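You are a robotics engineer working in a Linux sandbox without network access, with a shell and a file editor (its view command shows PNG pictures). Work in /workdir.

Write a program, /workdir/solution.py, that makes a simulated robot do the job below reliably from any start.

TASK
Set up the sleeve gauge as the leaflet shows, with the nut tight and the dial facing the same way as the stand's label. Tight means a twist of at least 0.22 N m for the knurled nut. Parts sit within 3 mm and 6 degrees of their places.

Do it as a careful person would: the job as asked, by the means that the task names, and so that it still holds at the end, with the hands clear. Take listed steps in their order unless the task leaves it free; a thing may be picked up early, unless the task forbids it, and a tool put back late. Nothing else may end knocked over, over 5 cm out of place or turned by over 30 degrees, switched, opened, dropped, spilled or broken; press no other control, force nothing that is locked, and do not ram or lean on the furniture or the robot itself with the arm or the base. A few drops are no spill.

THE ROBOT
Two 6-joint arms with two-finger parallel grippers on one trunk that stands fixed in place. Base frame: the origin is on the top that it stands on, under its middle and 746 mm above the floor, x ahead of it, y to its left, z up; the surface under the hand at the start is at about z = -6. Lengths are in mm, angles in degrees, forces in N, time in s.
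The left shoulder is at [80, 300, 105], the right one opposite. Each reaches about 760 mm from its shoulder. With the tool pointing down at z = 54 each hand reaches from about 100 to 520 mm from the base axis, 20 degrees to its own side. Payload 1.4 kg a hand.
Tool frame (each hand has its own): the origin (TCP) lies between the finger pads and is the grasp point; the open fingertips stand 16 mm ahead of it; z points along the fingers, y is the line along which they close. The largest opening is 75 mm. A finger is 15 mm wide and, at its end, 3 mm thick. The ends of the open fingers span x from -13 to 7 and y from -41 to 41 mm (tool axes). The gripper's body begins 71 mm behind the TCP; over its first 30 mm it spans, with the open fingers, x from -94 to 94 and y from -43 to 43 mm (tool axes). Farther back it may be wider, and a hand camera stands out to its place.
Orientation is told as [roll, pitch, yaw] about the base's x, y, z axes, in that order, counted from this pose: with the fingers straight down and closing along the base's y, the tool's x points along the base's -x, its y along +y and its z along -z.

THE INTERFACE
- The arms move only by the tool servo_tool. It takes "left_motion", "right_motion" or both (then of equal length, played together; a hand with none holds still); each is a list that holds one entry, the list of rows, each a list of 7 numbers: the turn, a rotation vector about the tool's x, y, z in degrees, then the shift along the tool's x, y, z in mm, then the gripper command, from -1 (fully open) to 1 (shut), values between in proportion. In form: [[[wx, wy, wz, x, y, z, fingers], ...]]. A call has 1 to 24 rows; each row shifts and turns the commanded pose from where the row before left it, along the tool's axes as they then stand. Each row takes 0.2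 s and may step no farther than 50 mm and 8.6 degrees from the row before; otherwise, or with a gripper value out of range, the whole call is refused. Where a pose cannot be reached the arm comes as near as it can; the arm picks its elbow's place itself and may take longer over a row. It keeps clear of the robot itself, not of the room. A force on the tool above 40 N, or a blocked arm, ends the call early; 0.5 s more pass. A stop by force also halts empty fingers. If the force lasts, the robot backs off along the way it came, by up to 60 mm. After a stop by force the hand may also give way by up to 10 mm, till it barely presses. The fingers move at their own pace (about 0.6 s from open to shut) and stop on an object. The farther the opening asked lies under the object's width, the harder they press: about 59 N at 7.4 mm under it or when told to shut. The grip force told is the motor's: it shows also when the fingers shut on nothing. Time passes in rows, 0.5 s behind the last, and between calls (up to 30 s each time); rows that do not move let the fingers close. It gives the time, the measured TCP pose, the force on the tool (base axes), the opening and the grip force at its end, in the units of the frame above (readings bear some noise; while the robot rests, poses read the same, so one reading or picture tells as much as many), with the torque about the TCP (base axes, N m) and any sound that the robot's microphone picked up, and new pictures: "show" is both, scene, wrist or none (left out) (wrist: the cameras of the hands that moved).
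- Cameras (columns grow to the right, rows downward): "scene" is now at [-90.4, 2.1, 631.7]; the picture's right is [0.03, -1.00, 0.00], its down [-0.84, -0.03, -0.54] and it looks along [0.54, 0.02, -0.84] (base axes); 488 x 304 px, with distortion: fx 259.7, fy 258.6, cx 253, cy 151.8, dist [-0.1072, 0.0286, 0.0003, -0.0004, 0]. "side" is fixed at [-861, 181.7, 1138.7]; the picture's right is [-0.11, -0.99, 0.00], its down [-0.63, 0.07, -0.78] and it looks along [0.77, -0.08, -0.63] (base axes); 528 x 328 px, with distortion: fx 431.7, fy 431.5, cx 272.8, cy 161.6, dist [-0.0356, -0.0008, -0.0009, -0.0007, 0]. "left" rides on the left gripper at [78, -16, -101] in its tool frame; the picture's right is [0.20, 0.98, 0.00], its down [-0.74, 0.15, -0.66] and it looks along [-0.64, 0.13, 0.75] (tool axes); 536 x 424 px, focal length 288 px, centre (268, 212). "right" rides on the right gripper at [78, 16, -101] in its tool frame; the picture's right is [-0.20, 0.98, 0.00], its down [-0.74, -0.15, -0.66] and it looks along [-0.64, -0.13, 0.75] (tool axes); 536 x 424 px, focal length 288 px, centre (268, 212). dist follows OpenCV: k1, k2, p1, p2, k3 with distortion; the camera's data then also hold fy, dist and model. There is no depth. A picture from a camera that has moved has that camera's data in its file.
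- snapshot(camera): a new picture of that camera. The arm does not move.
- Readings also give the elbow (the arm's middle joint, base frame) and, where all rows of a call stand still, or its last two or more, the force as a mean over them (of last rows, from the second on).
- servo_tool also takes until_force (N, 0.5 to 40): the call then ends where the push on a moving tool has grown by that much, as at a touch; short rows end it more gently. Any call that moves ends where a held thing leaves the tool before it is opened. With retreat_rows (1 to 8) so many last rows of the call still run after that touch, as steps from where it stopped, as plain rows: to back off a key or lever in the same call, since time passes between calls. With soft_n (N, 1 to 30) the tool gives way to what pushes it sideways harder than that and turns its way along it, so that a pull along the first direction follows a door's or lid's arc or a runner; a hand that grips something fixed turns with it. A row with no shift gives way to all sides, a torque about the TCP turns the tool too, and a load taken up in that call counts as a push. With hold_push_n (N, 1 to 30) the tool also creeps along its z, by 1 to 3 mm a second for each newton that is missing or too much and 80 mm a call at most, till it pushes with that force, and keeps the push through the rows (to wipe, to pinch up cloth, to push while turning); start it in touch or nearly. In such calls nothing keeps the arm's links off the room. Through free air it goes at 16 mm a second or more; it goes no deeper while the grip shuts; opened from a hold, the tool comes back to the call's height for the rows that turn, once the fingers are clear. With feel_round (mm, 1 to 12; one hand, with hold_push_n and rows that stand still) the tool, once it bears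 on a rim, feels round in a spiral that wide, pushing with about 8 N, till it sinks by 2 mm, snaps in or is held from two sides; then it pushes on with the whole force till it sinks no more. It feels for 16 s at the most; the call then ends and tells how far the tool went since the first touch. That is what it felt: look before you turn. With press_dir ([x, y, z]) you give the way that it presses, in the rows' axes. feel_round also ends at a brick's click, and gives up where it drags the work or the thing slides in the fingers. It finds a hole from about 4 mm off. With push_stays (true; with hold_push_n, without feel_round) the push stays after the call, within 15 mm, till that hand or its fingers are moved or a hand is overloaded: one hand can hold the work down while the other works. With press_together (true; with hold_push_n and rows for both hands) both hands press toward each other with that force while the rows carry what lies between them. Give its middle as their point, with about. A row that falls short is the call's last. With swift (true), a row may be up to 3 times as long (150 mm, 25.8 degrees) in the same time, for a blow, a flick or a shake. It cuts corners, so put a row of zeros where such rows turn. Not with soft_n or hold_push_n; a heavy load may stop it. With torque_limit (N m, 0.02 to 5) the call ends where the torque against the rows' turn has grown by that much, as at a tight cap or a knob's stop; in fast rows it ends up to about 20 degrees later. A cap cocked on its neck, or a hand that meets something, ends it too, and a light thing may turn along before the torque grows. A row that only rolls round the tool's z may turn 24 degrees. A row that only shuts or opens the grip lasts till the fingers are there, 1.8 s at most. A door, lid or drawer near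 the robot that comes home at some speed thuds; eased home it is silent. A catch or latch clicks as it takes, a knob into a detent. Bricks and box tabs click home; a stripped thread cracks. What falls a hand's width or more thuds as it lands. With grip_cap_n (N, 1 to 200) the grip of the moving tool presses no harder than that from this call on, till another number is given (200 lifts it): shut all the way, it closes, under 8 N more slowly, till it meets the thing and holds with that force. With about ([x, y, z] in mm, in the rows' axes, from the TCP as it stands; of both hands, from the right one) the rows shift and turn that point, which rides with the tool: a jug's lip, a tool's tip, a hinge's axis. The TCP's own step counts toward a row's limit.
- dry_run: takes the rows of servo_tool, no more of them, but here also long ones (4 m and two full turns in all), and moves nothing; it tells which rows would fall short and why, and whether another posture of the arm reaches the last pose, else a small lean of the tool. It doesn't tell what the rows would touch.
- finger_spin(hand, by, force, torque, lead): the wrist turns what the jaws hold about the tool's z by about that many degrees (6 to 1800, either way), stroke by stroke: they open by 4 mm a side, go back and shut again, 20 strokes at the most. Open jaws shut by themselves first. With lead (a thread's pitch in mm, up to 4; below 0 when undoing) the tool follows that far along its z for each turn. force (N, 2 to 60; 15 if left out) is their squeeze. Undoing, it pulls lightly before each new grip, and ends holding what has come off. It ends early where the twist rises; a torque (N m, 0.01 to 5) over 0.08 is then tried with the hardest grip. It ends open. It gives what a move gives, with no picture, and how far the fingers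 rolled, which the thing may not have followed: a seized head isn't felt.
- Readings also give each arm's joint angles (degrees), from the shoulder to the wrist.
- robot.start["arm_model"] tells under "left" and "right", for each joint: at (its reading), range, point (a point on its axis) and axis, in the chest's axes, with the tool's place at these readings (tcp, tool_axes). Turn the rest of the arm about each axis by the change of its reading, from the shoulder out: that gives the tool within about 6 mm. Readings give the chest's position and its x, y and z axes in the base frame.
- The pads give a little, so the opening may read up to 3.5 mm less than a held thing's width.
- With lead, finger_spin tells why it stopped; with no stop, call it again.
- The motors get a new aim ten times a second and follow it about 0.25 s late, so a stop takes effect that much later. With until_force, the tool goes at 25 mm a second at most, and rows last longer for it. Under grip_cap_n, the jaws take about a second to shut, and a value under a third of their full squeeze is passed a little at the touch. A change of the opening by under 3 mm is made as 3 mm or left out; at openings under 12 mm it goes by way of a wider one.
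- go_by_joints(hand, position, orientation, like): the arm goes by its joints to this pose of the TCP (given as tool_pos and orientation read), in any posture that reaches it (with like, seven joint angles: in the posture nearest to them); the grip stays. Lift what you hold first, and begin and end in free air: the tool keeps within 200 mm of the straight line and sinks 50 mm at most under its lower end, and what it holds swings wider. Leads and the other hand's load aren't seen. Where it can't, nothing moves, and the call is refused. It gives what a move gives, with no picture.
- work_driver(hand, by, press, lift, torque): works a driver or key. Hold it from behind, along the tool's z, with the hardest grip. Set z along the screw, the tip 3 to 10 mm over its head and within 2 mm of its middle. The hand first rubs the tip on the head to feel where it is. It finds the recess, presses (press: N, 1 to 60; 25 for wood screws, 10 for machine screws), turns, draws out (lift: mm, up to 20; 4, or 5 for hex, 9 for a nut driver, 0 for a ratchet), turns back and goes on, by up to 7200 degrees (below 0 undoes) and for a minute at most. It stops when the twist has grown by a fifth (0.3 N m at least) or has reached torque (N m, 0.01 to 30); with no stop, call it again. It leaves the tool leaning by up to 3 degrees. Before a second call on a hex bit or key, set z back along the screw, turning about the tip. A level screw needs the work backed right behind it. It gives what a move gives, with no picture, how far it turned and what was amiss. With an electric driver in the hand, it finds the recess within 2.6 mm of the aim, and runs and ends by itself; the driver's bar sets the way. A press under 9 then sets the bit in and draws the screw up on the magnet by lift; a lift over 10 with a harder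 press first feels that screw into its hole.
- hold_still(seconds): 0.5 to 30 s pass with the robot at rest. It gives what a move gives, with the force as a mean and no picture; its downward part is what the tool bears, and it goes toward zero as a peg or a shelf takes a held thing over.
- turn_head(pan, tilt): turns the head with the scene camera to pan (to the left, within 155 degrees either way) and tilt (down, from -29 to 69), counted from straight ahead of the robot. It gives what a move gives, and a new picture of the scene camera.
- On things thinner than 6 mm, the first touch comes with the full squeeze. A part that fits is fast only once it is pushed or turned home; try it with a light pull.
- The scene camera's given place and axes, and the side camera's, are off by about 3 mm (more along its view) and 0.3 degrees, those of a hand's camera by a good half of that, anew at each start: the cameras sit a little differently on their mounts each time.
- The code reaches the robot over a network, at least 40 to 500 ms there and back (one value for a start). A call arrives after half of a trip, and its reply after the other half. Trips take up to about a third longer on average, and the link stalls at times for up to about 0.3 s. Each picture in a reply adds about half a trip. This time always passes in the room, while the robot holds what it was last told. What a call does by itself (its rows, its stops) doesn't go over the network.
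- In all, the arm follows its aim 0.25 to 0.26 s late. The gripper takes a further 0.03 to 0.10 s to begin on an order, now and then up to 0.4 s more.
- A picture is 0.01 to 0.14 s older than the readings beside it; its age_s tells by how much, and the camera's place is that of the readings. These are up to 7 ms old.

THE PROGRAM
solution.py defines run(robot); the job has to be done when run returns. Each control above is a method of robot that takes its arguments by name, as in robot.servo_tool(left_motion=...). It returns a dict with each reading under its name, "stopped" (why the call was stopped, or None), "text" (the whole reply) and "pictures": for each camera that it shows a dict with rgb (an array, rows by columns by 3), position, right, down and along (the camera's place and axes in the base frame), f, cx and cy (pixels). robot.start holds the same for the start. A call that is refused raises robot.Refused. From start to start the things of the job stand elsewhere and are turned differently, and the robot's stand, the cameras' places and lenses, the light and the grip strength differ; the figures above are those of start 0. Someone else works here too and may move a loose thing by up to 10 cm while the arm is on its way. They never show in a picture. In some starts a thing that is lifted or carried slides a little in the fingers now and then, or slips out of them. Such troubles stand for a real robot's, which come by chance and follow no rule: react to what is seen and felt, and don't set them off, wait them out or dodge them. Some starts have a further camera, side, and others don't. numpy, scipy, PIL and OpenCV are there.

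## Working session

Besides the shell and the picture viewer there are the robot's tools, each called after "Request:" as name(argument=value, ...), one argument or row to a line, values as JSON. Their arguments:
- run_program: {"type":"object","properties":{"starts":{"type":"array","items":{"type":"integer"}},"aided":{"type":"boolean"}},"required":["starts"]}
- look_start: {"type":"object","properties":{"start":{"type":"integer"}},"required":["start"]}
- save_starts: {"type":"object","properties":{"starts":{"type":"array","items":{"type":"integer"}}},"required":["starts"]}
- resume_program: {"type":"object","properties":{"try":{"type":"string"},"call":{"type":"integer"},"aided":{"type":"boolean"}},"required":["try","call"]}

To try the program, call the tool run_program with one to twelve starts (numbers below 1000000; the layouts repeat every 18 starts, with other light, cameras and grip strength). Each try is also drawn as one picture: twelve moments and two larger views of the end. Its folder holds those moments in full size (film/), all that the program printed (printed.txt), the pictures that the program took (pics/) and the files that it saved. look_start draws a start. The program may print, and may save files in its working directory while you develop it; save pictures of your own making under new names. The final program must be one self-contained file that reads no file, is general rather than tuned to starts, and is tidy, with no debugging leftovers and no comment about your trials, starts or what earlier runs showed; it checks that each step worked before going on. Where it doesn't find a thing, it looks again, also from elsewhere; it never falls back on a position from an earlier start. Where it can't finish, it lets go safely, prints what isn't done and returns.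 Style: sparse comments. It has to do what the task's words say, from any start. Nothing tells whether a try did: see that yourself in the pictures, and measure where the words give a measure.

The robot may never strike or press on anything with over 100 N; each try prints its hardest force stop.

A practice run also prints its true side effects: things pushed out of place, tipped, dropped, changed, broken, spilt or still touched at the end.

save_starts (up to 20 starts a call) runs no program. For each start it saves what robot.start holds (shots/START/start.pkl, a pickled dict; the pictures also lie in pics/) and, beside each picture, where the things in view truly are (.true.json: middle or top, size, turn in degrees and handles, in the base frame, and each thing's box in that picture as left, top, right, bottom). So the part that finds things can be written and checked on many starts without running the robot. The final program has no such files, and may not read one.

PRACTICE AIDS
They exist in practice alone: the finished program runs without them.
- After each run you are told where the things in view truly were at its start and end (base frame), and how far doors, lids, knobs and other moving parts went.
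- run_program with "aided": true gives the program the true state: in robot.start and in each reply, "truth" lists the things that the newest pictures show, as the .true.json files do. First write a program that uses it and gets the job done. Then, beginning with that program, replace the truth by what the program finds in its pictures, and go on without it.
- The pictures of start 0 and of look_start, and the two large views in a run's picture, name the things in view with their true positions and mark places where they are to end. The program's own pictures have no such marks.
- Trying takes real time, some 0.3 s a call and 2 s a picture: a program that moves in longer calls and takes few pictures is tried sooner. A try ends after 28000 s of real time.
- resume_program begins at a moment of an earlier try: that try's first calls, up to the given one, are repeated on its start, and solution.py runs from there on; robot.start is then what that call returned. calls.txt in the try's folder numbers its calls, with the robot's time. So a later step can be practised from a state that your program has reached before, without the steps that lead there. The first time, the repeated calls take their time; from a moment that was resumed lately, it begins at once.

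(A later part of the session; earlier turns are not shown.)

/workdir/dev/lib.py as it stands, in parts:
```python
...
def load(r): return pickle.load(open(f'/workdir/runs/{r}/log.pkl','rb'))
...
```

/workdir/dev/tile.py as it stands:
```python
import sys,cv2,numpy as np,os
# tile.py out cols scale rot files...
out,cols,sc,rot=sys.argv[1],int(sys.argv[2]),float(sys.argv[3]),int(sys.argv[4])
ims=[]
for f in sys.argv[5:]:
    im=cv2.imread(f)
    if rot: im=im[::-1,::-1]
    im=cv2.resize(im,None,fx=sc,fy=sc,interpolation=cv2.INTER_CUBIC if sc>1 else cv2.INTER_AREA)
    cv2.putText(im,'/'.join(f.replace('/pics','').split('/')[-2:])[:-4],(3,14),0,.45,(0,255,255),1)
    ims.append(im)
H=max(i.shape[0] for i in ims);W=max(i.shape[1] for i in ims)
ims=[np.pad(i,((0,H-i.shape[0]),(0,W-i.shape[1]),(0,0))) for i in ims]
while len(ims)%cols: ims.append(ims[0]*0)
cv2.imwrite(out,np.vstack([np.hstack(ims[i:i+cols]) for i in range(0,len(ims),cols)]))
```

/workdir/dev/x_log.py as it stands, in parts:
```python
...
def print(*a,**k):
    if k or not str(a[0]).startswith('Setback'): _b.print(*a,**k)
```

View /workdir/v/r9009.png

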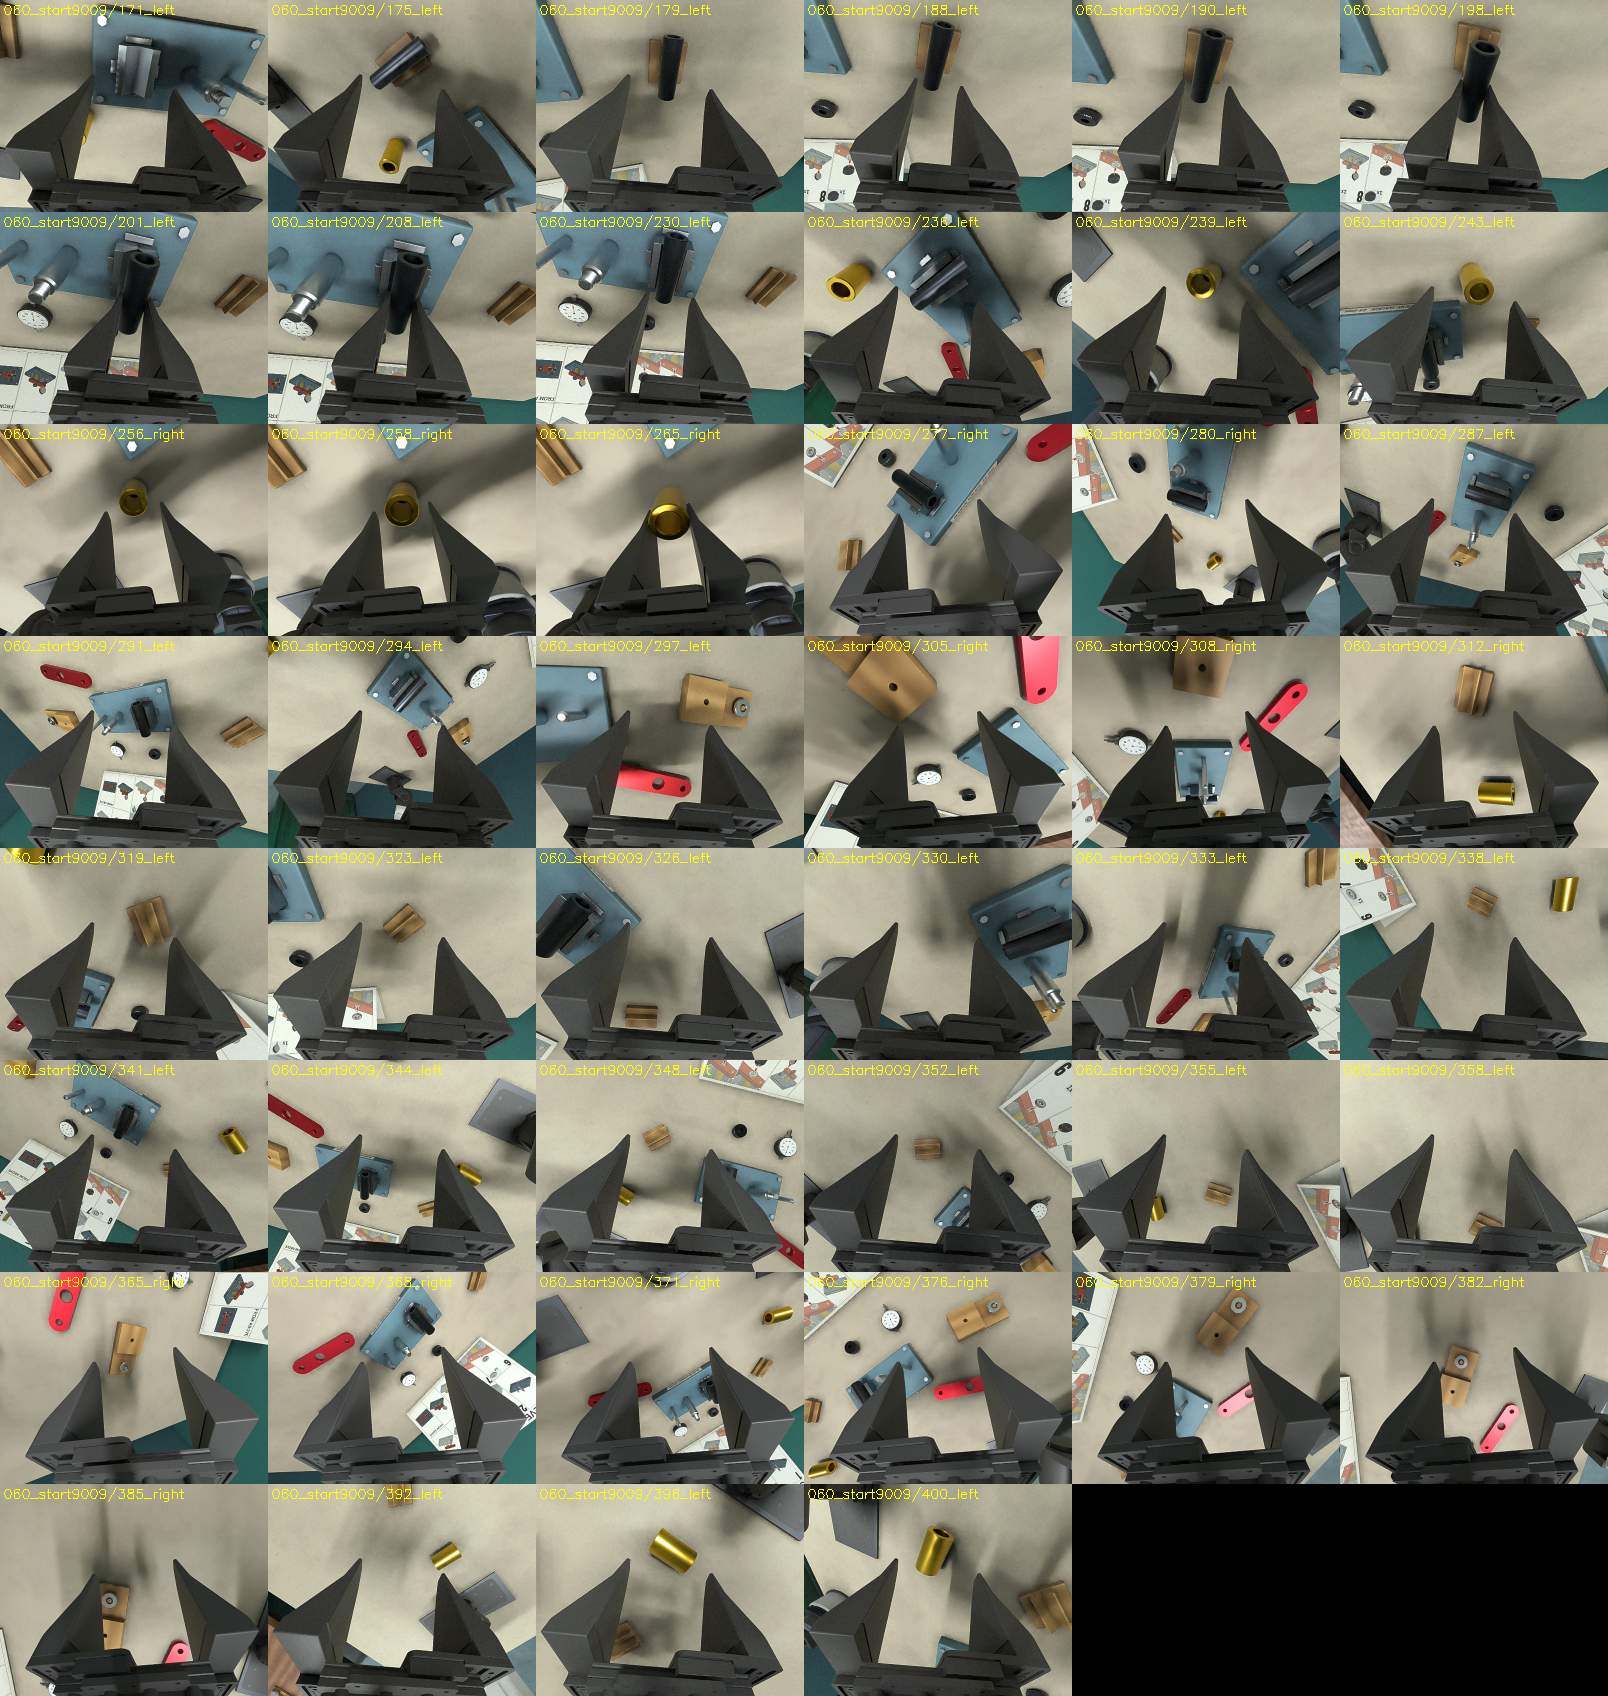

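```bash
cd /workdir && cat > /tmp/bp.py <<'E'
import json,cv2,numpy as np,glob,os
np.set_printoptions(precision=0,suppress=True)
for f in sorted(glob.glob('runs/060_start9009/pics/*.png'),key=lambda s:int(os.path.basename(s).split('_')[0])):
    n=int(os.path.basename(f).split('_')[0])
    if not 198<=n<=326: continue
    c=json.load(open(f[:-3]+'json')); im=cv2.imread(f); h=cv2.cvtColor(cv2.GaussianBlur(im,(5,5),0),cv2.COLOR_BGR2HSV)
    out=[]
    for name,m in (('wood',(h[...,0]>=11)&(h[...,0]<=19)&(h[...,1]>110)&(h[...,2]>50)),('brass',(h[...,0]>=21)&(h[...,0]<=30)&(h[...,1]>150)&(h[...,2]>40))):
        k,l,s,ce=cv2.connectedComponentsWithStats(cv2.morphologyEx(m.astype(np.uint8),cv2.MORPH_OPEN,np.ones((3,3))))
        for i in range(1,k):
            if s[i,4]<200: continue
            d=np.array(c['along'])+np.array(c['right'])*(ce[i,0]-c['cx'])/c['f']+np.array(c['down'])*(ce[i,1]-c['cy'])/c['f']
            p=np.array(c['position']); out.append(f"{name}{(p+d*(12-p[2])/d[2])[:2]}")
    print(os.path.basename(f),'cam',np.array(c['position']),*out)
E
python /tmp/bp.py; python dev/tile.py v/r9009b.png 3 1 0 runs/060_start9009/pics/{265,277,280}_right.png; grep -n "def " src/i_*.py src/j_*.py
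```

```text
198_left.png cam [217. 187. 176.] wood[302. 197.]
201_left.png cam [232.  -2. 189.] wood[305. 180.]
208_left.png cam [232.  -5. 170.] wood[306. 178.]
230_left.png cam [234.  -5. 210.] wood[307. 180.]
236_left.png cam [355.  95. 215.] wood[ 429. -339.] brass[208.  68.]
239_left.png cam [257.  92. 203.] brass[196.  64.]
243_left.png cam [134.  34. 193.] brass[218.  74.]
256_right.png cam [264.  53. 222.] wood[324. 211.] brass[207.  95.]
258_right.png cam [260.  60. 191.] wood[311. 205.] brass[206.  94.]
265_right.png cam [263.  59. 210.] wood[321. 208.] brass[197. 101.] brass[166. 114.]
277_right.png cam [176.  10. 224.] wood[381. 252.]
280_right.png cam [ 256. -159.  271.] wood[367. 226.] brass[221. 261.]
287_left.png cam [258. 181. 248.] wood[ 417. -354.]
291_left.png cam [144. 145. 295.] wood[ 430. -363.] wood[370. 215.]
294_left.png cam [320. 215. 314.] wood[ 420. -360.] brass[217. 204.]
297_left.png cam [ 348. -146.  258.] wood[ 399. -323.]
305_right.png cam [ 323. -280.  188.] wood[ 398. -284.] wood[396. 556.]
308_right.png cam [ 416. -315.  230.] wood[ 409. -275.]
312_right.png cam [335. 146. 215.] wood[368. 234.] wood[222. 837.] brass[194. 262.]
319_left.png cam [304. 298. 198.] wood[364. 233.] brass[209. 225.]
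323_left.png cam [225. 189. 221.] wood[363. 226.]
326_left.png cam [192.  51. 220.] wood[366. 210.]
src/i_job.py:12:    def __init__(self, base, seat, entry=0.0, drop=0.0, cost=0.0):
src/i_job.py:17:    def T(self):
src/i_job.py:24:    def in_seat(self, part, T):
src/i_job.py:31:    def stopovers(self, part, rests=()):
src/i_job.py:54:    def plan(self, part, goals):
src/i_job.py:82:    def hover(arm, tool):
src/i_job.py:85:    def approves(self, arm, tool, lift):
src/i_job.py:94:    def fetch(self, part, goals):
src/i_job.py:109:    def make_room(self, part):
src/i_job.py:111:        def distance(other):
src/i_job.py:121:    def approach(self, arm, part, grasp):
src/i_job.py:134:    def take(self, arm, part, g, like):
src/i_job.py:154:    def check_hold(self, arm, view):
src/i_job.py:174:    def line_up(self, arm, site, like, aside):
src/i_job.py:187:    def lower(self, arm, tool, foot, bottom):
src/i_job.py:189:        def height():
src/i_job.py:201:    def put(self, arm, site, like):
src/i_job.py:215:    def release(self, arm, T):
src/i_job.py:221:    def place(self, arm, site, like):
src/i_job.py:225:    def set_aside(self, arm):
src/i_job.py:237:    def recover(self):
src/i_job.py:252:    def withdraw(self, arm):
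src/j_job.py:13:    def seated(self, part, views):
src/j_job.py:23:    def views_of(self, part):
src/j_job.py:32:    def confirm(self, part):
src/j_job.py:38:    def about_stud(self, tool, degrees):
src/j_job.py:42:    def arc(self, arm, room, tool, lift):
src/j_job.py:51:    def stroke(self, arm, start, degrees, step):
src/j_job.py:63:    def start_nut(self, arm, site, like):
src/j_job.py:80:    def run_nut_down(self, turned):
src/j_job.py:115:    def attempt(self, part):
src/j_job.py:142:    def persist(self, step, *arguments, tries=10):
src/j_job.py:157:    def assemble(self):
src/j_job.py:174:    def stand_back(self):
src/j_job.py:181:def run(robot):
```

View /workdir/v/r9009b.png

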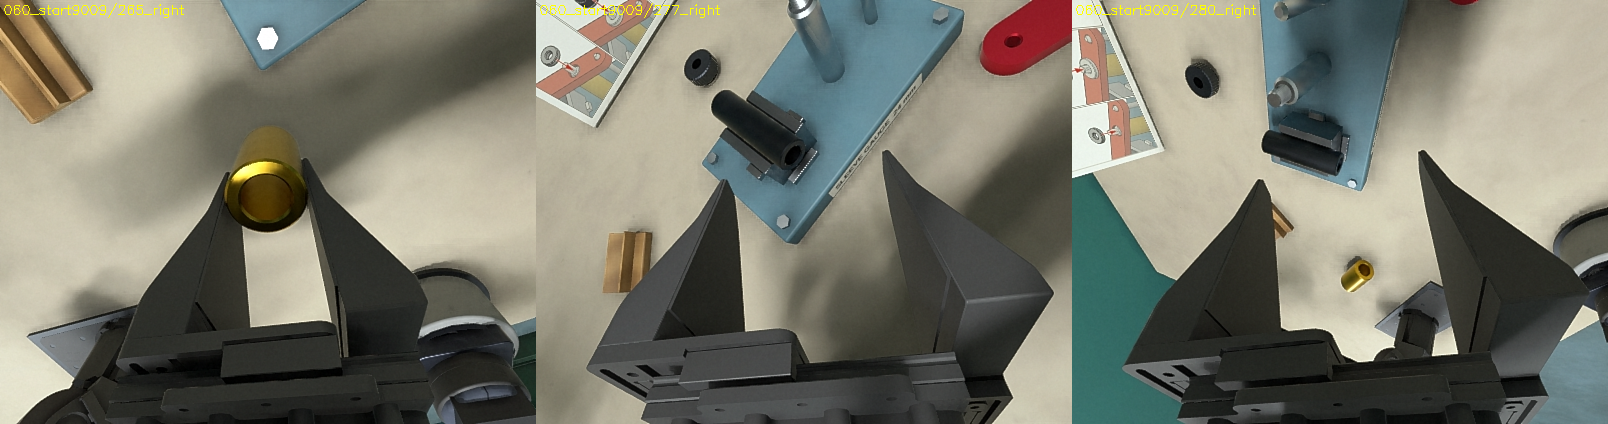

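```bash
cd /workdir; sed -n 1,200p src/j_job.py; cat dev/hy; ls runs/061_start9010/pics/*.png | xargs -n1 basename | sort -n | tail -45 | tr '\n' ' '; tail -3 runs/061_start9010/calls.txt
```

```text
# ----------------------------------------------------------------- the job

PITCH, TIGHT = 1.75, 0.4  # the twist that is read includes some friction of the joints


class Job(Handling):
    """The leaflet's steps, each one checked and tried again if need be."""

    troubled = False

    def seated(self, part, views):
        """Whether the views show a part in its seat, rather than somewhere near it."""
        seat, others = part.home, self.others(part)
        fit = Fit(views, part.shape, seat, [0.02, 0.02, 2, 2, 2, 0.1], others)
        rival = max((Fit(views, part.shape, up(h) @ seat, [3] * 6, others, 12) for h in (0, 6)), key=lambda f: f.score)
        note('  seated', part.name, f'{fit.score:.2f} n{fit.count}', gap(seat, fit.T)[2:], f'{rival.score:.2f}', gap(seat, rival.T))
        part.level = fit.score > 0.25 and self.in_seat(part, (rival if rival.score > fit.score + 0.12 else fit).T)
        part.T = fit.T if part.level else rival.T
        return part.level

    def views_of(self, part):
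        """Two views of a part's seat, each placed by the part's base as it shows there."""
        views = [self.look(arm) for arm in self.arms if not arm.parked]
        views += self.inspect(part.home[:3, 3], 200, 2 - len(views), earlier=views)
        seen = [(view, inv(T) @ view.T) for view in views if (T := self.sight(view, part.base)) is not None]
        for view, eye in seen:
            view.T = part.base.T @ eye
        return views

    def confirm(self, part):
        views = self.views_of(part)
        if self.seated(part, views) and part is self.dial and self.turned_over(views, part, part.T):
            part.T = part.T @ OVER
        return part.level and self.in_seat(part, part.T)

    def about_stud(self, tool, degrees):
        axis = self.nut.home
        return axis @ spin(Z, degrees) @ inv(axis) @ tool

    def arc(self, arm, room, tool, lift):
        """How far the tool can swing about the stud either way, at this height and lifted."""
        yaws = np.arange(-235, 236, 5)
        (q, low), (_, high) = (arm.reach(self.about_stud(up(h) @ tool, yaws)) for h in (0, lift))
        free = room.clearances(arm, np.nan_to_num(q), 50)
        good = (low > 4) & (high > 3) & (free[:, 6:].min(1) > 0) & (free[:, 30:].min(1) > 10)
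        runs = ndimage.label(good | (yaws == 0))[0]
        return yaws[runs == runs[yaws == 0]][[0, -1]]

    def stroke(self, arm, start, degrees, step):
        """Turns the held nut clockwise; tells whether it came tight."""
        for turns in np.linspace(0, degrees, 4 * (degrees // step + 1) + 1)[1:].reshape(-1, 4):
            arm.trail(up(-turns * PITCH / 360) @ self.about_stud(start, -turns), 1)
            if arm.twist > TIGHT:
                arm.send([arm.aim] * 4)
            fine('      twist', turns[-1], arm.twist, arm.aim - arm.q, arm.reply[f'{arm.hand}_gripper_force'])
            if tight := arm.twist > TIGHT:
                break
        arm.relax()
        return tight

    def start_nut(self, arm, site, like):
        """Presses the nut on the stud and turns it, till it stands a light pull; gives how far it was turned."""
        low, high = self.arc(arm, self.room(arm), site.T @ like @ inv(arm.hold), site.lift)
        high = min(high - 5, max(0, low + 160))
        span, like = max(0, high - low - 5), spin(Z, high) @ like
        for _ in range(6):
            self.put(arm, site, like)
            self.stroke(arm, up(-3) @ site.T @ like @ inv(arm.hold), span, 15)
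            height = arm.tool[2, 3]
            arm.settle(up(9) @ arm.tool, tolerance=3.5, tries=3)
            note('  pull', span, f'{arm.tool[2, 3] - height:.1f}', np.array(arm.reply[arm.hand + '_force']), gap(site.T, arm.tool @ arm.hold)[3:])
            if arm.tool[2, 3] < height + 4.4:
                break
            arm.glide(up(8) @ arm.tool)
        self.release(arm, site.T)
        return span

    def run_nut_down(self, turned):
        nut, seat, options = self.nut, self.nut.home, []
        for arm in self.arms:
            room = self.room(arm, nut)
            costs = room.stations(arm, seat @ nut.alike, nut.grasps, nut.widths, 30)
            for g in np.flatnonzero(np.isfinite(costs.min(0)) & (nut.costs == 0)):
                tool = seat @ nut.alike[costs[:, g].argmin()] @ nut.grasps[g]
                low, high = self.arc(arm, room, tool, 30)
                span = min(high - low - 5, 180)
                tool = self.about_stud(tool, (low + high + span) / 2)
                options.append((span - 5 * costs[:, g].min(), span, arm, tool))
        _, span, arm, tool = max(options, key=first, default=(0, 0, None, None))
        if span < 15:
            raise Setback('there is no room to turn the nut')
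        note('  strokes', arm.hand, span, 'tilt', angle(tool[:3, 2], -Z).round(), 'first', turned)
        self.park(self.other(arm))
        arm.grip(52)
        self.move(arm, arm.posture(up(30) @ tool))
        tight = 0
        while (left := nut.entry - turned * PITCH / 360) > -6:
            start, nut.T, nut.level = up(max(0, left)) @ tool, up(max(0, left)) @ seat, False
            arm.settle(start)
            arm.grip(28)
            if abs(arm.width - 35) > 3:
                break
            tight = tight + 1 if self.stroke(arm, up(-1) @ arm.tool, span, 21 if left > 2 else 7) else 0
            arm.grip(52)
            if tight == 2:
                note('  tight after', turned)
                return self.withdraw(arm)
            back = (heading(start[:3, 1]) - heading(arm.tool[:3, 1]) + 30) % 360 - 30
            arm.trail(self.about_stud(start, np.linspace(-back, 0, 30)), 1)
            turned += back
        raise Setback('the nut does not come tight')

    def attempt(self, part):
        """One carry of a part toward its seat; tells whether it is seated after that."""
        goal = Site(part.base, part.seat, part.entry, part.drop)
        if part is self.nut:
            goal = Site(self.stand, up(part.entry) @ part.seat, 2)
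        elif part.T is not None and not part.level and norm((part.T - goal.T)[:2, 3]) < 40 and self.confirm(part):
            return True
        self.find(part)
        offset = (part.T - goal.T)[:3, 3]
        if part is self.nut and norm(offset[:2]) < 3 and angle(part.T[:3, 2], Z) < 12:
            self.run_nut_down(-offset[2] * 360 / PITCH)
        elif self.in_seat(part, part.T):
            return True
        else:
            try:
                arm, site, like = self.fetch(part, [goal])
            except OutOfReach:
                self.make_room(part)
                raise
            if part is self.nut and site is goal:
                self.run_nut_down(self.start_nut(arm, site, like))
            else:
                self.place(arm, site, like)
            if site is not goal:
                return False
        return self.confirm(part)

    def persist(self, step, *arguments, tries=10):
        """Repeats a step until it tells of success, getting over setbacks in between."""
        for _ in range(tries):
            try:
                if self.troubled:
                    self.recover()
                self.troubled = False
                if step(*arguments):
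                    return True
            except (Setback, self.robot.Refused, ValueError) as trouble:
                print('Setback:', trouble)
                note('SETBACK', trouble, *[traceback.format_exc()] * (not isinstance(trouble, Setback)))
                self.troubled = True
        return False

    def assemble(self):
        if not self.persist(self.survey, tries=3):
            return
        for part in self.parts:
            if part.T is None:
                self.persist(self.find, part, tries=1)
        for part in self.parts:
            note('==', part.name)
            if part is self.beam and not self.persist(self.confirm, self.sleeve, tries=3):
                if not self.persist(self.attempt, self.sleeve, tries=4):
                    return self.fitted.remove(self.sleeve)
            if part is self.dial:
                self.persist(self.confirm, self.beam, tries=2)
            if not self.persist(self.attempt, part):
                return
            self.fitted.append(part)

    def stand_back(self):
        self.recover()
        for arm in self.arms:
            self.park(arm)
        return True


def run(robot):
    job = Job(robot)
    job.assemble()
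    clear = job.persist(job.stand_back, tries=3)
    if missing := [part.name for part in job.parts if part not in job.fitted]:
        print('Not done:', ', '.join(missing))
    else:
        print('The gauge is set up.' if clear else 'The gauge is set up, but the hands are not clear of it.')
#!/bin/bash
cat > /workdir/solution.py <<E
import sys,os,operator,pickle,traceback
sys.path.insert(0,'/workdir/dev')
def run(robot):
    here=os.getcwd()
    from fk import replay,renew
    G=replay('$1',$2);os.chdir(here);G['first']=operator.itemgetter(0);note,fine=G['note'],G['fine'];renew(G);G['note'],G['fine']=note,fine
    G['_N']=open('notes.txt','w');G['_LOG'].clear();G['_pics'][0]=0;G['_FITS'].clear()
    job=G['job'];job.robot=G['_Rec'](robot)
    for p in job.parts: p.__dict__.setdefault('haunts',[]);p.__dict__.setdefault('letdowns',[])
    for a in job.arms:
        a.robot=job.robot;a.read(robot.start);a.opening=0 if a.load else a.width;a.regain()
    for a in job.arms:
        if a.load: job.check_hold(a,job.look(a))
    job.troubled=True
    for p in job.parts:
        if p not in job.fitted:
            ok=job.persist(job.attempt,p);print(p.name,ok)
            if not ok or p.name=='${3:-dial}': break
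            job.fitted.append(p)
    job.persist(job.stand_back,tries=3)
    pickle.dump((G['_LOG'],robot.start,G['_FITS']),open('log.pkl','wb'))
E
368_right.png 375_right.png 379_right.png 387_right.png 410_right.png 415_right.png 418_right.png 423_right.png 431_right.png 433_right.png 443_right.png 447_right.png 452_right.png 473_right.png 479_right.png 482_right.png 486_right.png 495_left.png 499_left.png 508_left.png 510_left.png 519_left.png 522_left.png 529_left.png 781_right.png 786_right.png 787_right.png 792_right.png 795_right.png 799_right.png 807_right.png 809_right.png 815_right.png 818_right.png 833_right.png 837_right.png 849_left.png 851_left.png 864_left.png 868_left.png 878_left.png 898_left.png 902_left.png 906_left.png 909_left.png 851 1490.6 s dry_run
852 1494.3 s servo_tool
853 1495.3 s go_by_joints
```

View /workdir/runs/061_start9010/film.png

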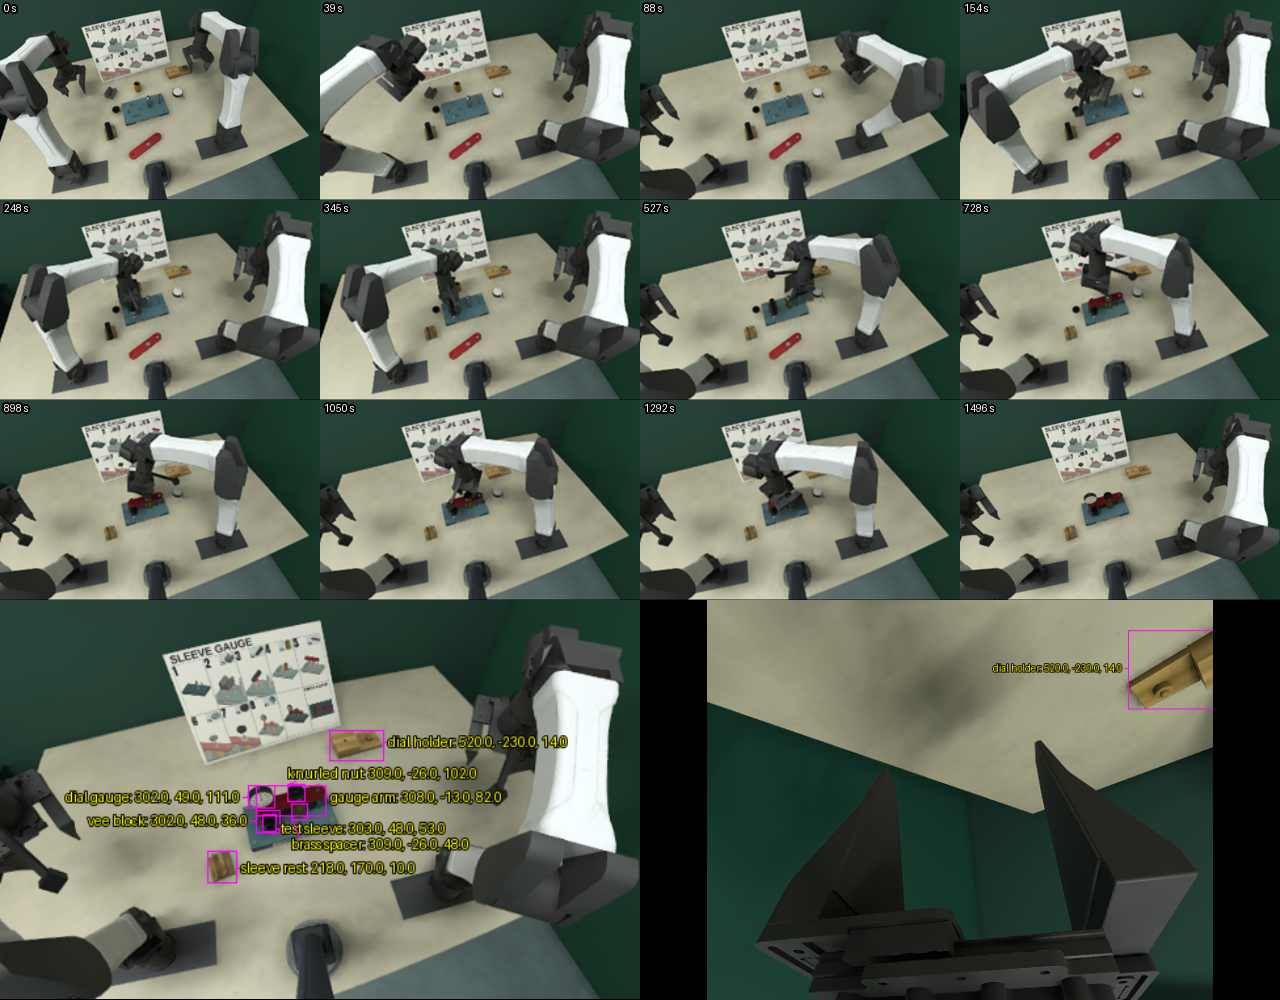

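```bash
cd /workdir && awk '$1>=470 && $1<=760' runs/061_start9010/calls.txt | awk '{printf "%s:%s:%s ", $1,$2,substr($4,1,2)}' | fold -w 200; echo; sed -n 1,140p src/f_arm.py; grep -n "nut" src/c_parts.py src/h_*.py | head -20
```

```text
470:820.9:dr 471:826.2:se 472:827.3:se 473:830.8:se 474:832.2:se 475:833.5:se 476:834.6:se 477:835.7:se 478:836.8:se 479:837.9:se 480:840.8:se 481:842.2:se 482:843.7:se 483:845.2:se 484:846.3:se 485:8
47.7:se 486:849.2:se 487:850.6:se 488:852.1:se 489:853.6:se 490:855.1:se 491:856.6:se 492:858.1:se 493:859.1:se 494:860.6:se 495:862.0:se 496:863.3:se 497:864.6:se 498:866.3:se 499:866.6:dr 500:868.5:
se 501:870.2:dr 502:873.9:se 503:877.6:se 504:878.7:go 505:880.3:se 506:881.0:dr 507:884.9:se 508:888.7:se 509:891.2:se 510:892.7:se 511:894.4:se 512:896.0:se 513:897.7:se 514:899.4:se 515:901.1:se 51
6:902.8:se 517:904.4:se 518:906.1:se 519:907.8:se 520:908.8:se 521:910.5:se 522:914.4:se 523:918.2:se 524:919.9:se 525:921.6:se 526:923.0:se 527:925.3:se 528:927.0:se 529:928.7:se 530:930.4:se 531:932
.0:se 532:933.7:se 533:935.4:se 534:937.1:se 535:938.8:se 536:939.9:se 537:941.5:se 538:945.2:se 539:948.9:se 540:950.6:se 541:952.2:se 542:953.9:se 543:955.5:se 544:957.3:se 545:959.0:se 546:960.7:se
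 547:962.4:se 548:964.1:se 549:965.2:se 550:967.0:se 551:970.8:se 552:974.6:se 553:976.8:se 554:978.5:se 555:980.2:se 556:981.8:se 557:983.5:se 558:985.1:se 559:986.8:se 560:988.4:se 561:990.1:se 562:
991.2:se 563:992.8:se 564:996.6:se 565:1000.3:se 566:1001.8:se 567:1003.2:se 568:1005.4:se 569:1007.0:se 570:1008.7:se 571:1010.4:se 572:1012.1:se 573:1013.8:se 574:1015.4:se 575:1017.1:se 576:1018.8:
se 577:1019.9:se 578:1021.6:se 579:1025.4:se 580:1029.1:se 581:1030.5:se 582:1032.0:se 583:1034.2:se 584:1035.9:se 585:1037.5:se 586:1039.2:se 587:1040.9:se 588:1042.6:se 589:1044.3:se 590:1045.9:se 5
91:1047.6:se 592:1048.7:se 593:1050.4:se 594:1054.0:se 595:1057.7:se 596:1059.4:se 597:1061.0:se 598:1062.8:se 599:1064.4:se 600:1066.1:se 601:1067.8:se 602:1069.5:se 603:1071.2:se 604:1072.8:se 605:1
074.6:se 606:1075.6:se 607:1077.3:se 608:1081.0:se 609:1084.7:se 610:1086.0:se 611:1087.3:se 612:1088.5:se 613:1090.2:se 614:1091.8:se 615:1093.5:se 616:1095.2:se 617:1097.0:se 618:1098.6:se 619:1100.
3:se 620:1102.2:se 621:1103.9:se 622:1105.0:se 623:1106.6:se 624:1110.5:se 625:1114.4:se 626:1115.9:se 627:1117.2:se 628:1119.1:se 629:1121.2:se 630:1123.0:se 631:1124.7:se 632:1126.4:se 633:1128.0:se
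 634:1129.7:se 635:1131.4:se 636:1133.1:se 637:1134.8:se 638:1135.8:se 639:1137.5:se 640:1141.4:se 641:1145.2:se 642:1146.7:se 643:1148.4:se 644:1149.7:se 645:1150.9:se 646:1152.2:se 647:1153.4:se 648
:1154.7:se 649:1156.0:se 650:1157.2:se 651:1158.5:se 652:1159.8:se 653:1161.1:se 654:1162.3:se 655:1163.6:se 656:1164.9:se 657:1166.2:se 658:1167.5:se 659:1168.7:se 660:1170.0:se 661:1171.3:se 662:117
2.6:se 663:1173.9:se 664:1175.2:se 665:1176.6:se 666:1177.6:se 667:1179.3:se 668:1183.0:se 669:1186.8:se 670:1188.5:se 671:1189.7:se 672:1191.9:se 673:1193.2:se 674:1194.5:se 675:1195.7:se 676:1197.0:
se 677:1198.3:se 678:1199.6:se 679:1200.8:se 680:1202.1:se 681:1203.4:se 682:1204.6:se 683:1205.9:se 684:1207.2:se 685:1208.4:se 686:1209.7:se 687:1211.0:se 688:1212.3:se 689:1213.6:se 690:1214.8:se 6
91:1216.1:se 692:1217.3:se 693:1218.7:se 694:1220.0:se 695:1221.0:se 696:1222.7:se 697:1226.6:se 698:1230.5:se 699:1231.9:se 700:1233.6:se 701:1234.9:se 702:1236.2:se 703:1237.5:se 704:1238.7:se 705:1
240.0:se 706:1241.5:se 707:1242.9:se 708:1244.1:se 709:1245.8:se 710:1247.1:se 711:1248.8:se 712:1251.6:se 713:1253.3:se 714:1255.5:se 715:1256.8:se 716:1258.1:se 717:1259.5:se 718:1261.1:se 719:1262.
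3:se 720:1264.0:se 721:1264.3:dr 722:1266.4:se 723:1267.5:se 724:1269.1:dr 725:1273.4:se 726:1277.6:se 727:1279.3:se 728:1280.3:se 729:1282.2:se 730:1283.4:dr 731:1287.9:se 732:1292.4:se 733:1293.4:se
 734:1295.3:dr 735:1298.6:se 736:1299.6:se 737:1300.6:dr 738:1304.1:se 739:1307.6:se 740:1308.7:se 741:1316.1:se 742:1316.7:dr 743:1317.0:dr 744:1317.7:dr 745:1318.1:dr 746:1318.6:dr 747:1323.2:se 748
:1324.3:se 749:1326.4:se 750:1327.5:se 751:1329.4:se 752:1330.7:se 753:1332.3:se 754:1332.7:dr 755:1334.7:se 756:1335.8:se 757:1337.9:dr 758:1342.4:se 759:1343.5:se 760:1347.5:se 


# ------------------------------------------------------------------ motion

class Arm(Linkage):
    """Drives one arm; `aim` is the commanded posture, `q` the one that is read."""

    DRAG = np.array([0.3, 0.8, 0.5, 0.55, 0.48, 0.38])
    GIVE = np.array([0.7, 0.7, 0.7, 5.4, 5.4, 5.4])  # degrees for each kg and dm

    def __init__(self, robot, hand):
        super().__init__(hand, robot.start)
        self.robot, self.reply = robot, robot.start
        self.q = self.aim = joints_for(self.base, self.reported(robot.start))
        self.side, self.opening, self.drift = 0.0, 75.0, np.zeros(6)
        self.berth = PARK * [self.out, 1, 1, 1, 1, 1]
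        self.load, self.hold, self.girth, self.barred = None, None, 0.0, np.zeros((0, 6))

    @property
    def tool(self):
        return self.frames(self.q, self.side)[-1]

    @property
    def width(self):
        return self.reply[f'{self.hand}_gripper_width']

    @property
    def parked(self):
        return np.allclose(self.aim, self.berth, atol=[3, 3, 3, 12, 5, 5])

    @property
    def twist(self):
        return self.reply[f'{self.hand}_moment'][2]

    @property
    def trim(self):
        """How far the aim has to lie from the posture when no friction holds the joints."""
        return self.drift - (self.load.mass * self.GIVE * self.levers(self.q, PAD) if self.load else 0)

    def balls(self, q, opening, links=(2, 3)):
        frames = self.frames(q)
        groups = [(frames[-1], hand_balls(opening, self.out))] + [(frames[k], np.array(LINK_BALLS[k])) for k in links]
        return np.concatenate([apply(F, b[:, :3]) for F, b in groups], -2), np.concatenate([b[:, 3] for _, b in groups])

    def read(self, reply, aims=()):
        """Takes in a reply, and follows which side of its gear play the first joint is on."""
        motor, self.reply, self.q = self.q[0], reply, joints_for(self.base, self.reported(reply))
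        for aim, drag in [(a[0], self.DRAG[0] + 0.15) for a in aims] + [(self.q[0], 0)]:
            moved = np.clip(motor, aim - drag, aim + drag) - motor
            motor += moved
            self.side = np.clip(self.side + moved / max(0.03, -self.error[self.PLAY]), -1, 1)

    def motion(self, aims):
        poses = chain(self.base, np.vstack([self.aim, *aims]))[-1]
        rows = [np.r_[turn_of(D), D[:3, 3], 1 - self.opening / 37.5].tolist() for D in inv(poses[:-1]) @ poses[1:]]
        return {f'{self.hand}_motion': [rows]}

    def send(self, aims, **options):
        self.read(self.robot.servo_tool(**self.motion(aims), **options), aims)
        self.aim, load = np.array(aims[-1]), self.load
        if load and self.width < self.girth - 6:
            load.T, load.level, self.load = self.tool @ self.hold, False, None
        if self.reply['stopped']:
            self.aim = self.q
            raise Setback(f"the {self.hand} arm {self.reply['stopped']}")
        if 'short by' in self.reply['text']:
            self.aim = self.q
            self.bar(aims[-1])
            raise Setback(f'the {self.hand} arm fell short')
        if self.load is not load:
            raise Setback(f'the {load.name} has slipped out of the fingers')

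    def permits(self, postures):
        """Asks the robot whether it would go this way, and remembers where it would not."""
        path = filled(np.vstack([self.aim, *postures]), 1)
        path = path[np.linspace(0, len(path) - 1, 25).astype(int)]
        try:
            short = re.search(r'\(row (\d+)', self.robot.dry_run(**self.motion(path[1:]))['text'])
        except self.robot.Refused:
            return True
        if short:
            note('    BARRED', path[int(short[1])].round(), short[1], short.string[short.end():][:50])
            self.bar(path[int(short[1])])
        return not short

    def bar(self, q):
        self.barred = np.vstack([self.barred, q])

    def risk(self, q, since=0):
        """Up to 1 near a barred posture."""
        return np.exp(-(((q[:, None] - self.barred[since:]) / [10, 10, 12, 12, 12, 25]) ** 2).sum(2)).max(1, initial=0)

    def follow(self, postures, pace=1.0):
        """Runs through the postures, easing in and out."""
        path = filled(np.vstack([self.aim, *postures]), 1)
        poses = chain(self.base, path)[-1]
        steps = np.diff(poses, axis=0)
        turns = np.degrees(norm(steps[:, :3, :3], axis=(1, 2))) / np.sqrt(2)
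        rows = np.r_[0, np.cumsum(np.max([norm(steps[:, :3, 3], axis=1) / 30, turns / 5.4,
                                          abs(np.diff(path, axis=0)).max(1) / 6], 0))] / pace
        calls = int(rows[-1] / 23) + 1
        t = np.linspace(0, 1, int(rows[-1] / calls) + 2)[1:]
        for call in range(calls):
            at = (call + t * t * (3 - 2 * t)) * rows[-1] / calls
            self.send(np.array([np.interp(at, rows, joint) for joint in path.T]).T)

    def posture(self, tool):
        q = self.joints(tool, self.side)
        if self.room(q).min() < -3:
            raise Setback(f'the {self.hand} arm cannot reach there')
        return q

    def glide(self, tool, pace=0.4):
        """A straight move, with the aim leading each joint by its friction."""
        start = self.tool
        way = gap(start, tool)
        self.trail([nudge(start, way * t) for t in np.linspace(0, 1, int(norm(way) / 4) + 2)[1:]], pace)

    def trail(self, tools, pace):
        path, trim = self.posture(np.array(tools)), self.trim
        lead, aims = np.clip(self.aim - self.q - trim, -self.DRAG, self.DRAG), []
        for before, q in zip([self.q, *path], path):
            lead = np.clip(lead + 5 * (q - before), -self.DRAG, self.DRAG)
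            aims.append(np.clip(q + trim + lead, *self.limits))
        self.follow(aims, pace)

    def correct(self, tool, point=PAD, firmness=0.7):
        """One step toward a pose. It moves as few joints as will do, since each one stops a little off."""
        frames = self.frames(self.q, self.side)
        at = apply(frames[-1], point)
        weight = np.array([0.8, 0.8, 0.8, 1, 1, 0.6])
        J = self.influence(frames, 0, 0, at)[:, :6] * weight[:, None]
        miss = np.r_[gap(frames[-1], tool)[:3], apply(tool, point) - at] * weight
        used = np.array(list(itertools.product((0, 1), repeat=6)))[1:]
        steps = np.linalg.pinv(J * used[:, None]) @ miss * used
        scatter = (norm(J, axis=0) * [0.09, 0.1, 0.14, 0.1, 0.08, 0.08]) ** 2
        step = steps[np.argmin(((steps @ J.T - miss) ** 2).sum(1) + used @ scatter + 0.02 * (steps ** 2).sum(1))]
        way = np.sign(step)
        step[0] -= self.error[self.PLAY] * (way[0] - self.side) * abs(way[0])
        before, trim = self.q, self.trim
src/c_parts.py:35:def nut_shape():
src/c_parts.py:36:    """The hub is below; it is mostly the bore's rims that tell which way up the nut lies."""
src/c_parts.py:150:    nut = Part('nut', 0.1, nut_shape(), 'black', round_, upended(X * 180, X * 90),
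src/c_parts.py:160:    return [vee, sleeve, spacer, arm, washer, nut, dial]
src/h_scene.py:71:        self.vee, self.sleeve, self.spacer, self.beam, self.washer, self.nut, self.dial = self.parts
src/h_scene.py:287:        things = self.beam, self.holder, self.spacer, self.sleeve, self.dial, self.vee, self.nut
src/h_scene.py:393:        """From 2 where a view shows the nut or the dial to lie like this, to -2 where it is turned over."""
src/h_scene.py:395:        if part is self.nut:
src/h_scene.py:411:        """The nut and the dial look much the same from both sides, so this looks again while in doubt."""
src/h_scene.py:412:        if part not in (self.nut, self.dial):
```

```bash
cd /workdir; cat > solution.py <<'E'
import numpy as np
from scipy.spatial.transform import Rotation as R
def run(robot):
    r = robot.start
    def nut(r):
        return [t for t in r.get('truth', []) if 'nut' in str(t)[:80]]
    print('start', r['right_gripper_width'], r['right_moment'], nut(r))
    M = R.from_euler('xyz', r['right_orientation'], degrees=True).as_matrix() @ np.diag([-1, 1, -1])
    z = M.T @ [0, 0, 1]
    g = 1 - 28 / 37.5
    for step in [0] + [-2] * 9 + [2] * 26:
        r = robot.servo_tool(right_motion=[[[*(z * step), 0, 0, 0, g], [0] * 6 + [g], [0] * 6 + [g]]], show='wrist')
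        print(step, r['right_orientation'][2], r['right_gripper_width'], r['right_moment'][2], nut(r))
E
```

```text
(no output)
```

Request:
resume_program(
  try="061_start9010",
  call=719,
  aided=true,
)

```text
start 9010: the program ran to its end; ended at 1322 s after 36 calls; force stops 0; side effects: gauge nut is still touched; picture: runs/062_start9010/film.png
truly, at the start (base frame, mm): vee block middle [443.0, 160.0, 14.0], turned 61.0 degrees; test sleeve middle [219.0, 170.0, 27.0], turned -79.0 degrees; brass spacer middle [439.0, 16.0, 26.0], turned -148.0 degrees; gauge arm middle [126.0, 24.0, 5.0], turned -64.0 degrees; thick washer middle [525.0, -270.0, 24.0], turned -83.0 degrees; dial gauge middle [359.0, -189.0, 8.0], turned -60.0 degrees; knurled nut middle [334.0, 137.0, 8.0], turned 21.0 degrees; dial holder middle [520.0, -230.0, 14.0], turned -83.0 degrees; sleeve rest middle [219.0, 170.0, 10.0], turned -79.0 degrees; leaflet middle [668.0, 18.0, 131.0], turned -80.0 degrees
truly, at the end (base frame, mm): vee block middle [302.0, 48.0, 36.0], turned 95.0 degrees; test sleeve middle [303.0, 48.0, 53.0], turned -85.0 degrees; brass spacer middle [309.0, -26.0, 48.0], turned -135.0 degrees; gauge arm middle [308.0, -13.0, 82.0], turned -85.0 degrees; thick washer middle [310.0, -26.0, 91.0], turned -24.0 degrees; dial gauge middle [359.0, -189.0, 8.0], turned -60.0 degrees; knurled nut middle [309.0, -26.0, 103.0], turned 122.0 degrees; sleeve rest middle [218.0, 170.0, 10.0], turned -78.0 degrees; dial holder middle [520.0, -230.0, 14.0], turned -83.0 degrees; leaflet middle [668.0, 18.0, 131.0], turned -80.0 degrees
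309.0, -26.0, 102.0], 'size': [36.0, 36.0, 18.0], 'yaw': 90.0, 'tilt': 0, 'foot_top_z': [93.0, 111.0]}]
2 108.5 34.2 -0.53 [{'name': 'knurled nut', 'centre': [309.0, -26.0, 102.0], 'size': [36.0, 36.0, 18.0], 'yaw': 91.0, 'tilt': 0, 'foot_top_z': [93.0, 111.0]}]
2 110.4 34.2 -0.73 [{'name': 'knurled nut', 'centre': [309.0, -26.0, 102.0], 'size': [36.0, 36.0, 18.0], 'yaw': 92.0, 'tilt': 0, 'foot_top_z': [93.0, 111.0]}]
2 113.2 34.2 -0.49 [{'name': 'knurled nut', 'centre': [309.0, -26.0, 102.0], 'size': [36.0, 36.0, 18.0], 'yaw': 94.0, 'tilt': 0, 'foot_top_z': [93.0, 112.0]}]
2 115.6 34.2 -0.33 [{'name': 'knurled nut', 'centre': [309.0, -26.0, 103.0], 'size': [36.0, 36.0, 18.0], 'yaw': 97.0, 'tilt': 0, 'foot_top_z': [93.0, 112.0]}]
2 118.8 34.2 -0.16 [{'name': 'knurled nut', 'centre': [309.0, -26.0, 103.0], 'size': [36.0, 36.0, 18.0], 'yaw': 100.0, 'tilt': 0, 'foot_top_z': [94.0, 112.0]}]
2 121.4 34.2 -0.09 [{'name': 'knurled nut', 'centre': [309.0, -26.0, 103.0], 'size': [36.0, 36.0, 18.0], 'yaw': 103.0, 'tilt': 0, 'foot_top_z': [94.0, 112.0]}]
2 123.9 34.2 -0.09 [{'name': 'knurled nut', 'centre': [309.0, -26.0, 103.0], 'size': [36.0, 36.0, 18.0], 'yaw': 105.0, 'tilt': 0, 'foot_top_z': [94.0, 112.0]}]
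2 126.1 34.2 -0.08 [{'name': 'knurled nut', 'centre': [309.0, -26.0, 103.0], 'size': [36.0, 36.0, 18.0], 'yaw': 108.0, 'tilt': 0, 'foot_top_z': [94.0, 112.0]}]
2 128.2 34.2 -0.04 [{'name': 'knurled nut', 'centre': [309.0, -26.0, 103.0], 'size': [36.0, 36.0, 18.0], 'yaw': 110.0, 'tilt': 0, 'foot_top_z': [94.0, 112.0]}]
2 130.0 34.2 -0.05 [{'name': 'knurled nut', 'centre': [309.0, -26.0, 103.0], 'size': [36.0, 36.0, 18.0], 'yaw': 112.0, 'tilt': 0, 'foot_top_z': [94.0, 112.0]}]
2 132.3 34.2 -0.08 [{'name': 'knurled nut', 'centre': [309.0, -26.0, 103.0], 'size': [36.0, 36.0, 18.0], 'yaw': 114.0, 'tilt': 0, 'foot_top_z': [94.0, 112.0]}]
2 134.2 34.2 -0.09 [{'name': 'knurled nut', 'centre': [309.0, -26.0, 103.0], 'size': [36.0, 36.0, 18.0], 'yaw': 116.0, 'tilt': 0, 'foot_top_z': [94.0, 112.0]}]
2 136.3 34.2 -0.05 [{'name': 'knurled nut', 'centre': [309.0, -26.0, 103.0], 'size': [36.0, 36.0, 18.0], 'yaw': 118.0, 'tilt': 0, 'foot_top_z': [94.0, 112.0]}]
2 138.3 34.2 -0.07 [{'name': 'knurled nut', 'centre': [309.0, -26.0, 103.0], 'size': [36.0, 36.0, 18.0], 'yaw': 120.0, 'tilt': 0, 'foot_top_z': [94.0, 112.0]}]
2 139.9 34.2 -0.04 [{'name': 'knurled nut', 'centre': [309.0, -26.0, 103.0], 'size': [36.0, 36.0, 18.0], 'yaw': 122.0, 'tilt': 0, 'foot_top_z': [94.0, 112.0]}]
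```

```bash
cd /workdir && cp dev/final_058.py solution.py; sed -E "s/\[\{.*'yaw': ([-0-9.]+).*/nut \1/" runs/062_start9010/printed.txt | head -26; cmp solution.py dev/final_058.py && echo restored; grep -nE "open\(|pickle|note\(|fine\(|truth|traceback|import " solution.py; grep -n "#" solution.py | head -40
```

```text
start 34.2 [-0.07, 0.39, 0.18] nut 93.0
0 107.0 34.2 0.17 nut 93.0
-2 106.8 34.2 0.3 nut 93.0
-2 106.3 34.4 0.5 nut 92.0
-2 105.3 34.4 0.67 nut 92.0
-2 103.5 34.4 0.73 nut 91.0
-2 101.6 34.6 0.82 nut 91.0
-2 99.5 34.9 0.64 nut 90.0
-2 97.3 35.1 0.68 nut 90.0
-2 95.1 35.1 0.66 nut 90.0
-2 92.9 35.1 0.56 nut 89.0
2 92.8 35.3 0.27 nut 89.0
2 92.9 35.3 0.06 nut 89.0
2 93.1 35.3 -0.14 nut 89.0
2 94.1 35.1 -0.28 nut 89.0
2 96.1 35.1 -0.28 nut 90.0
2 98.4 34.9 -0.21 nut 90.0
2 101.0 34.6 -0.12 nut 90.0
2 103.1 34.4 -0.1 nut 90.0
2 104.1 34.4 -0.28 nut 90.0
2 106.1 34.2 -0.27 nut 90.0
2 107.3 34.2 -0.48 nut 90.0
2 108.5 34.2 -0.53 nut 91.0
2 110.4 34.2 -0.73 nut 92.0
2 113.2 34.2 -0.49 nut 94.0
2 115.6 34.2 -0.33 nut 97.0
restored
6:import contextlib
7:import functools
8:import itertools
9:import operator
10:import re
12:import cv2
13:import numpy as np
14:from scipy import ndimage
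15:from scipy.linalg import block_diag
16:from scipy.spatial import ConvexHull
17:from scipy.spatial.transform import Rotation
32:# ---------------------------------------------------------------- geometry
106:# -------------------------------------------------------------- kinematics
144:# ------------------------------------------------------------ part models
151:    par = 1.0  # how well the edges show, against those of a plain part
376:        self.haunts, self.letdowns = [], []  # where it has been, and where a hand went for it in vain
391:    # In an off-centre grasp one finger wedges a round part off whatever it has rolled against.
413:    dial.rests += list(up(26.6) @ spin(X, 90) @ spin(Z, (-63, 63)))  # on its rim and the stem's tip
417:# ------------------------------------------------------------ robot models
462:# ------------------------------------------------------------------ vision
643:# ------------------------------------------------------------- calibration
794:# ------------------------------------------------------------------ motion
800:    GIVE = np.array([0.7, 0.7, 0.7, 5.4, 5.4, 5.4])  # degrees for each kg and dm
970:# ---------------------------------------------------------------- planning
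973:GUARD = 16  # the robot keeps about this far from itself
1100:# --------------------------------------------------------------- the scene
1108:WALL = box(0, 336, 1600, 400, 0, 600)  # behind the leaflet
1476:        # A pose that shows few edges, being hidden or seen end on, is too easy to match.
1553:# ---------------------------------------------------------------- handling
1692:        # Closing fingers square the part up and centre it between them.
1807:# ----------------------------------------------------------------- the job
1809:PITCH, TIGHT = 1.75, 0.4  # the twist that is read includes some friction of the joints
```

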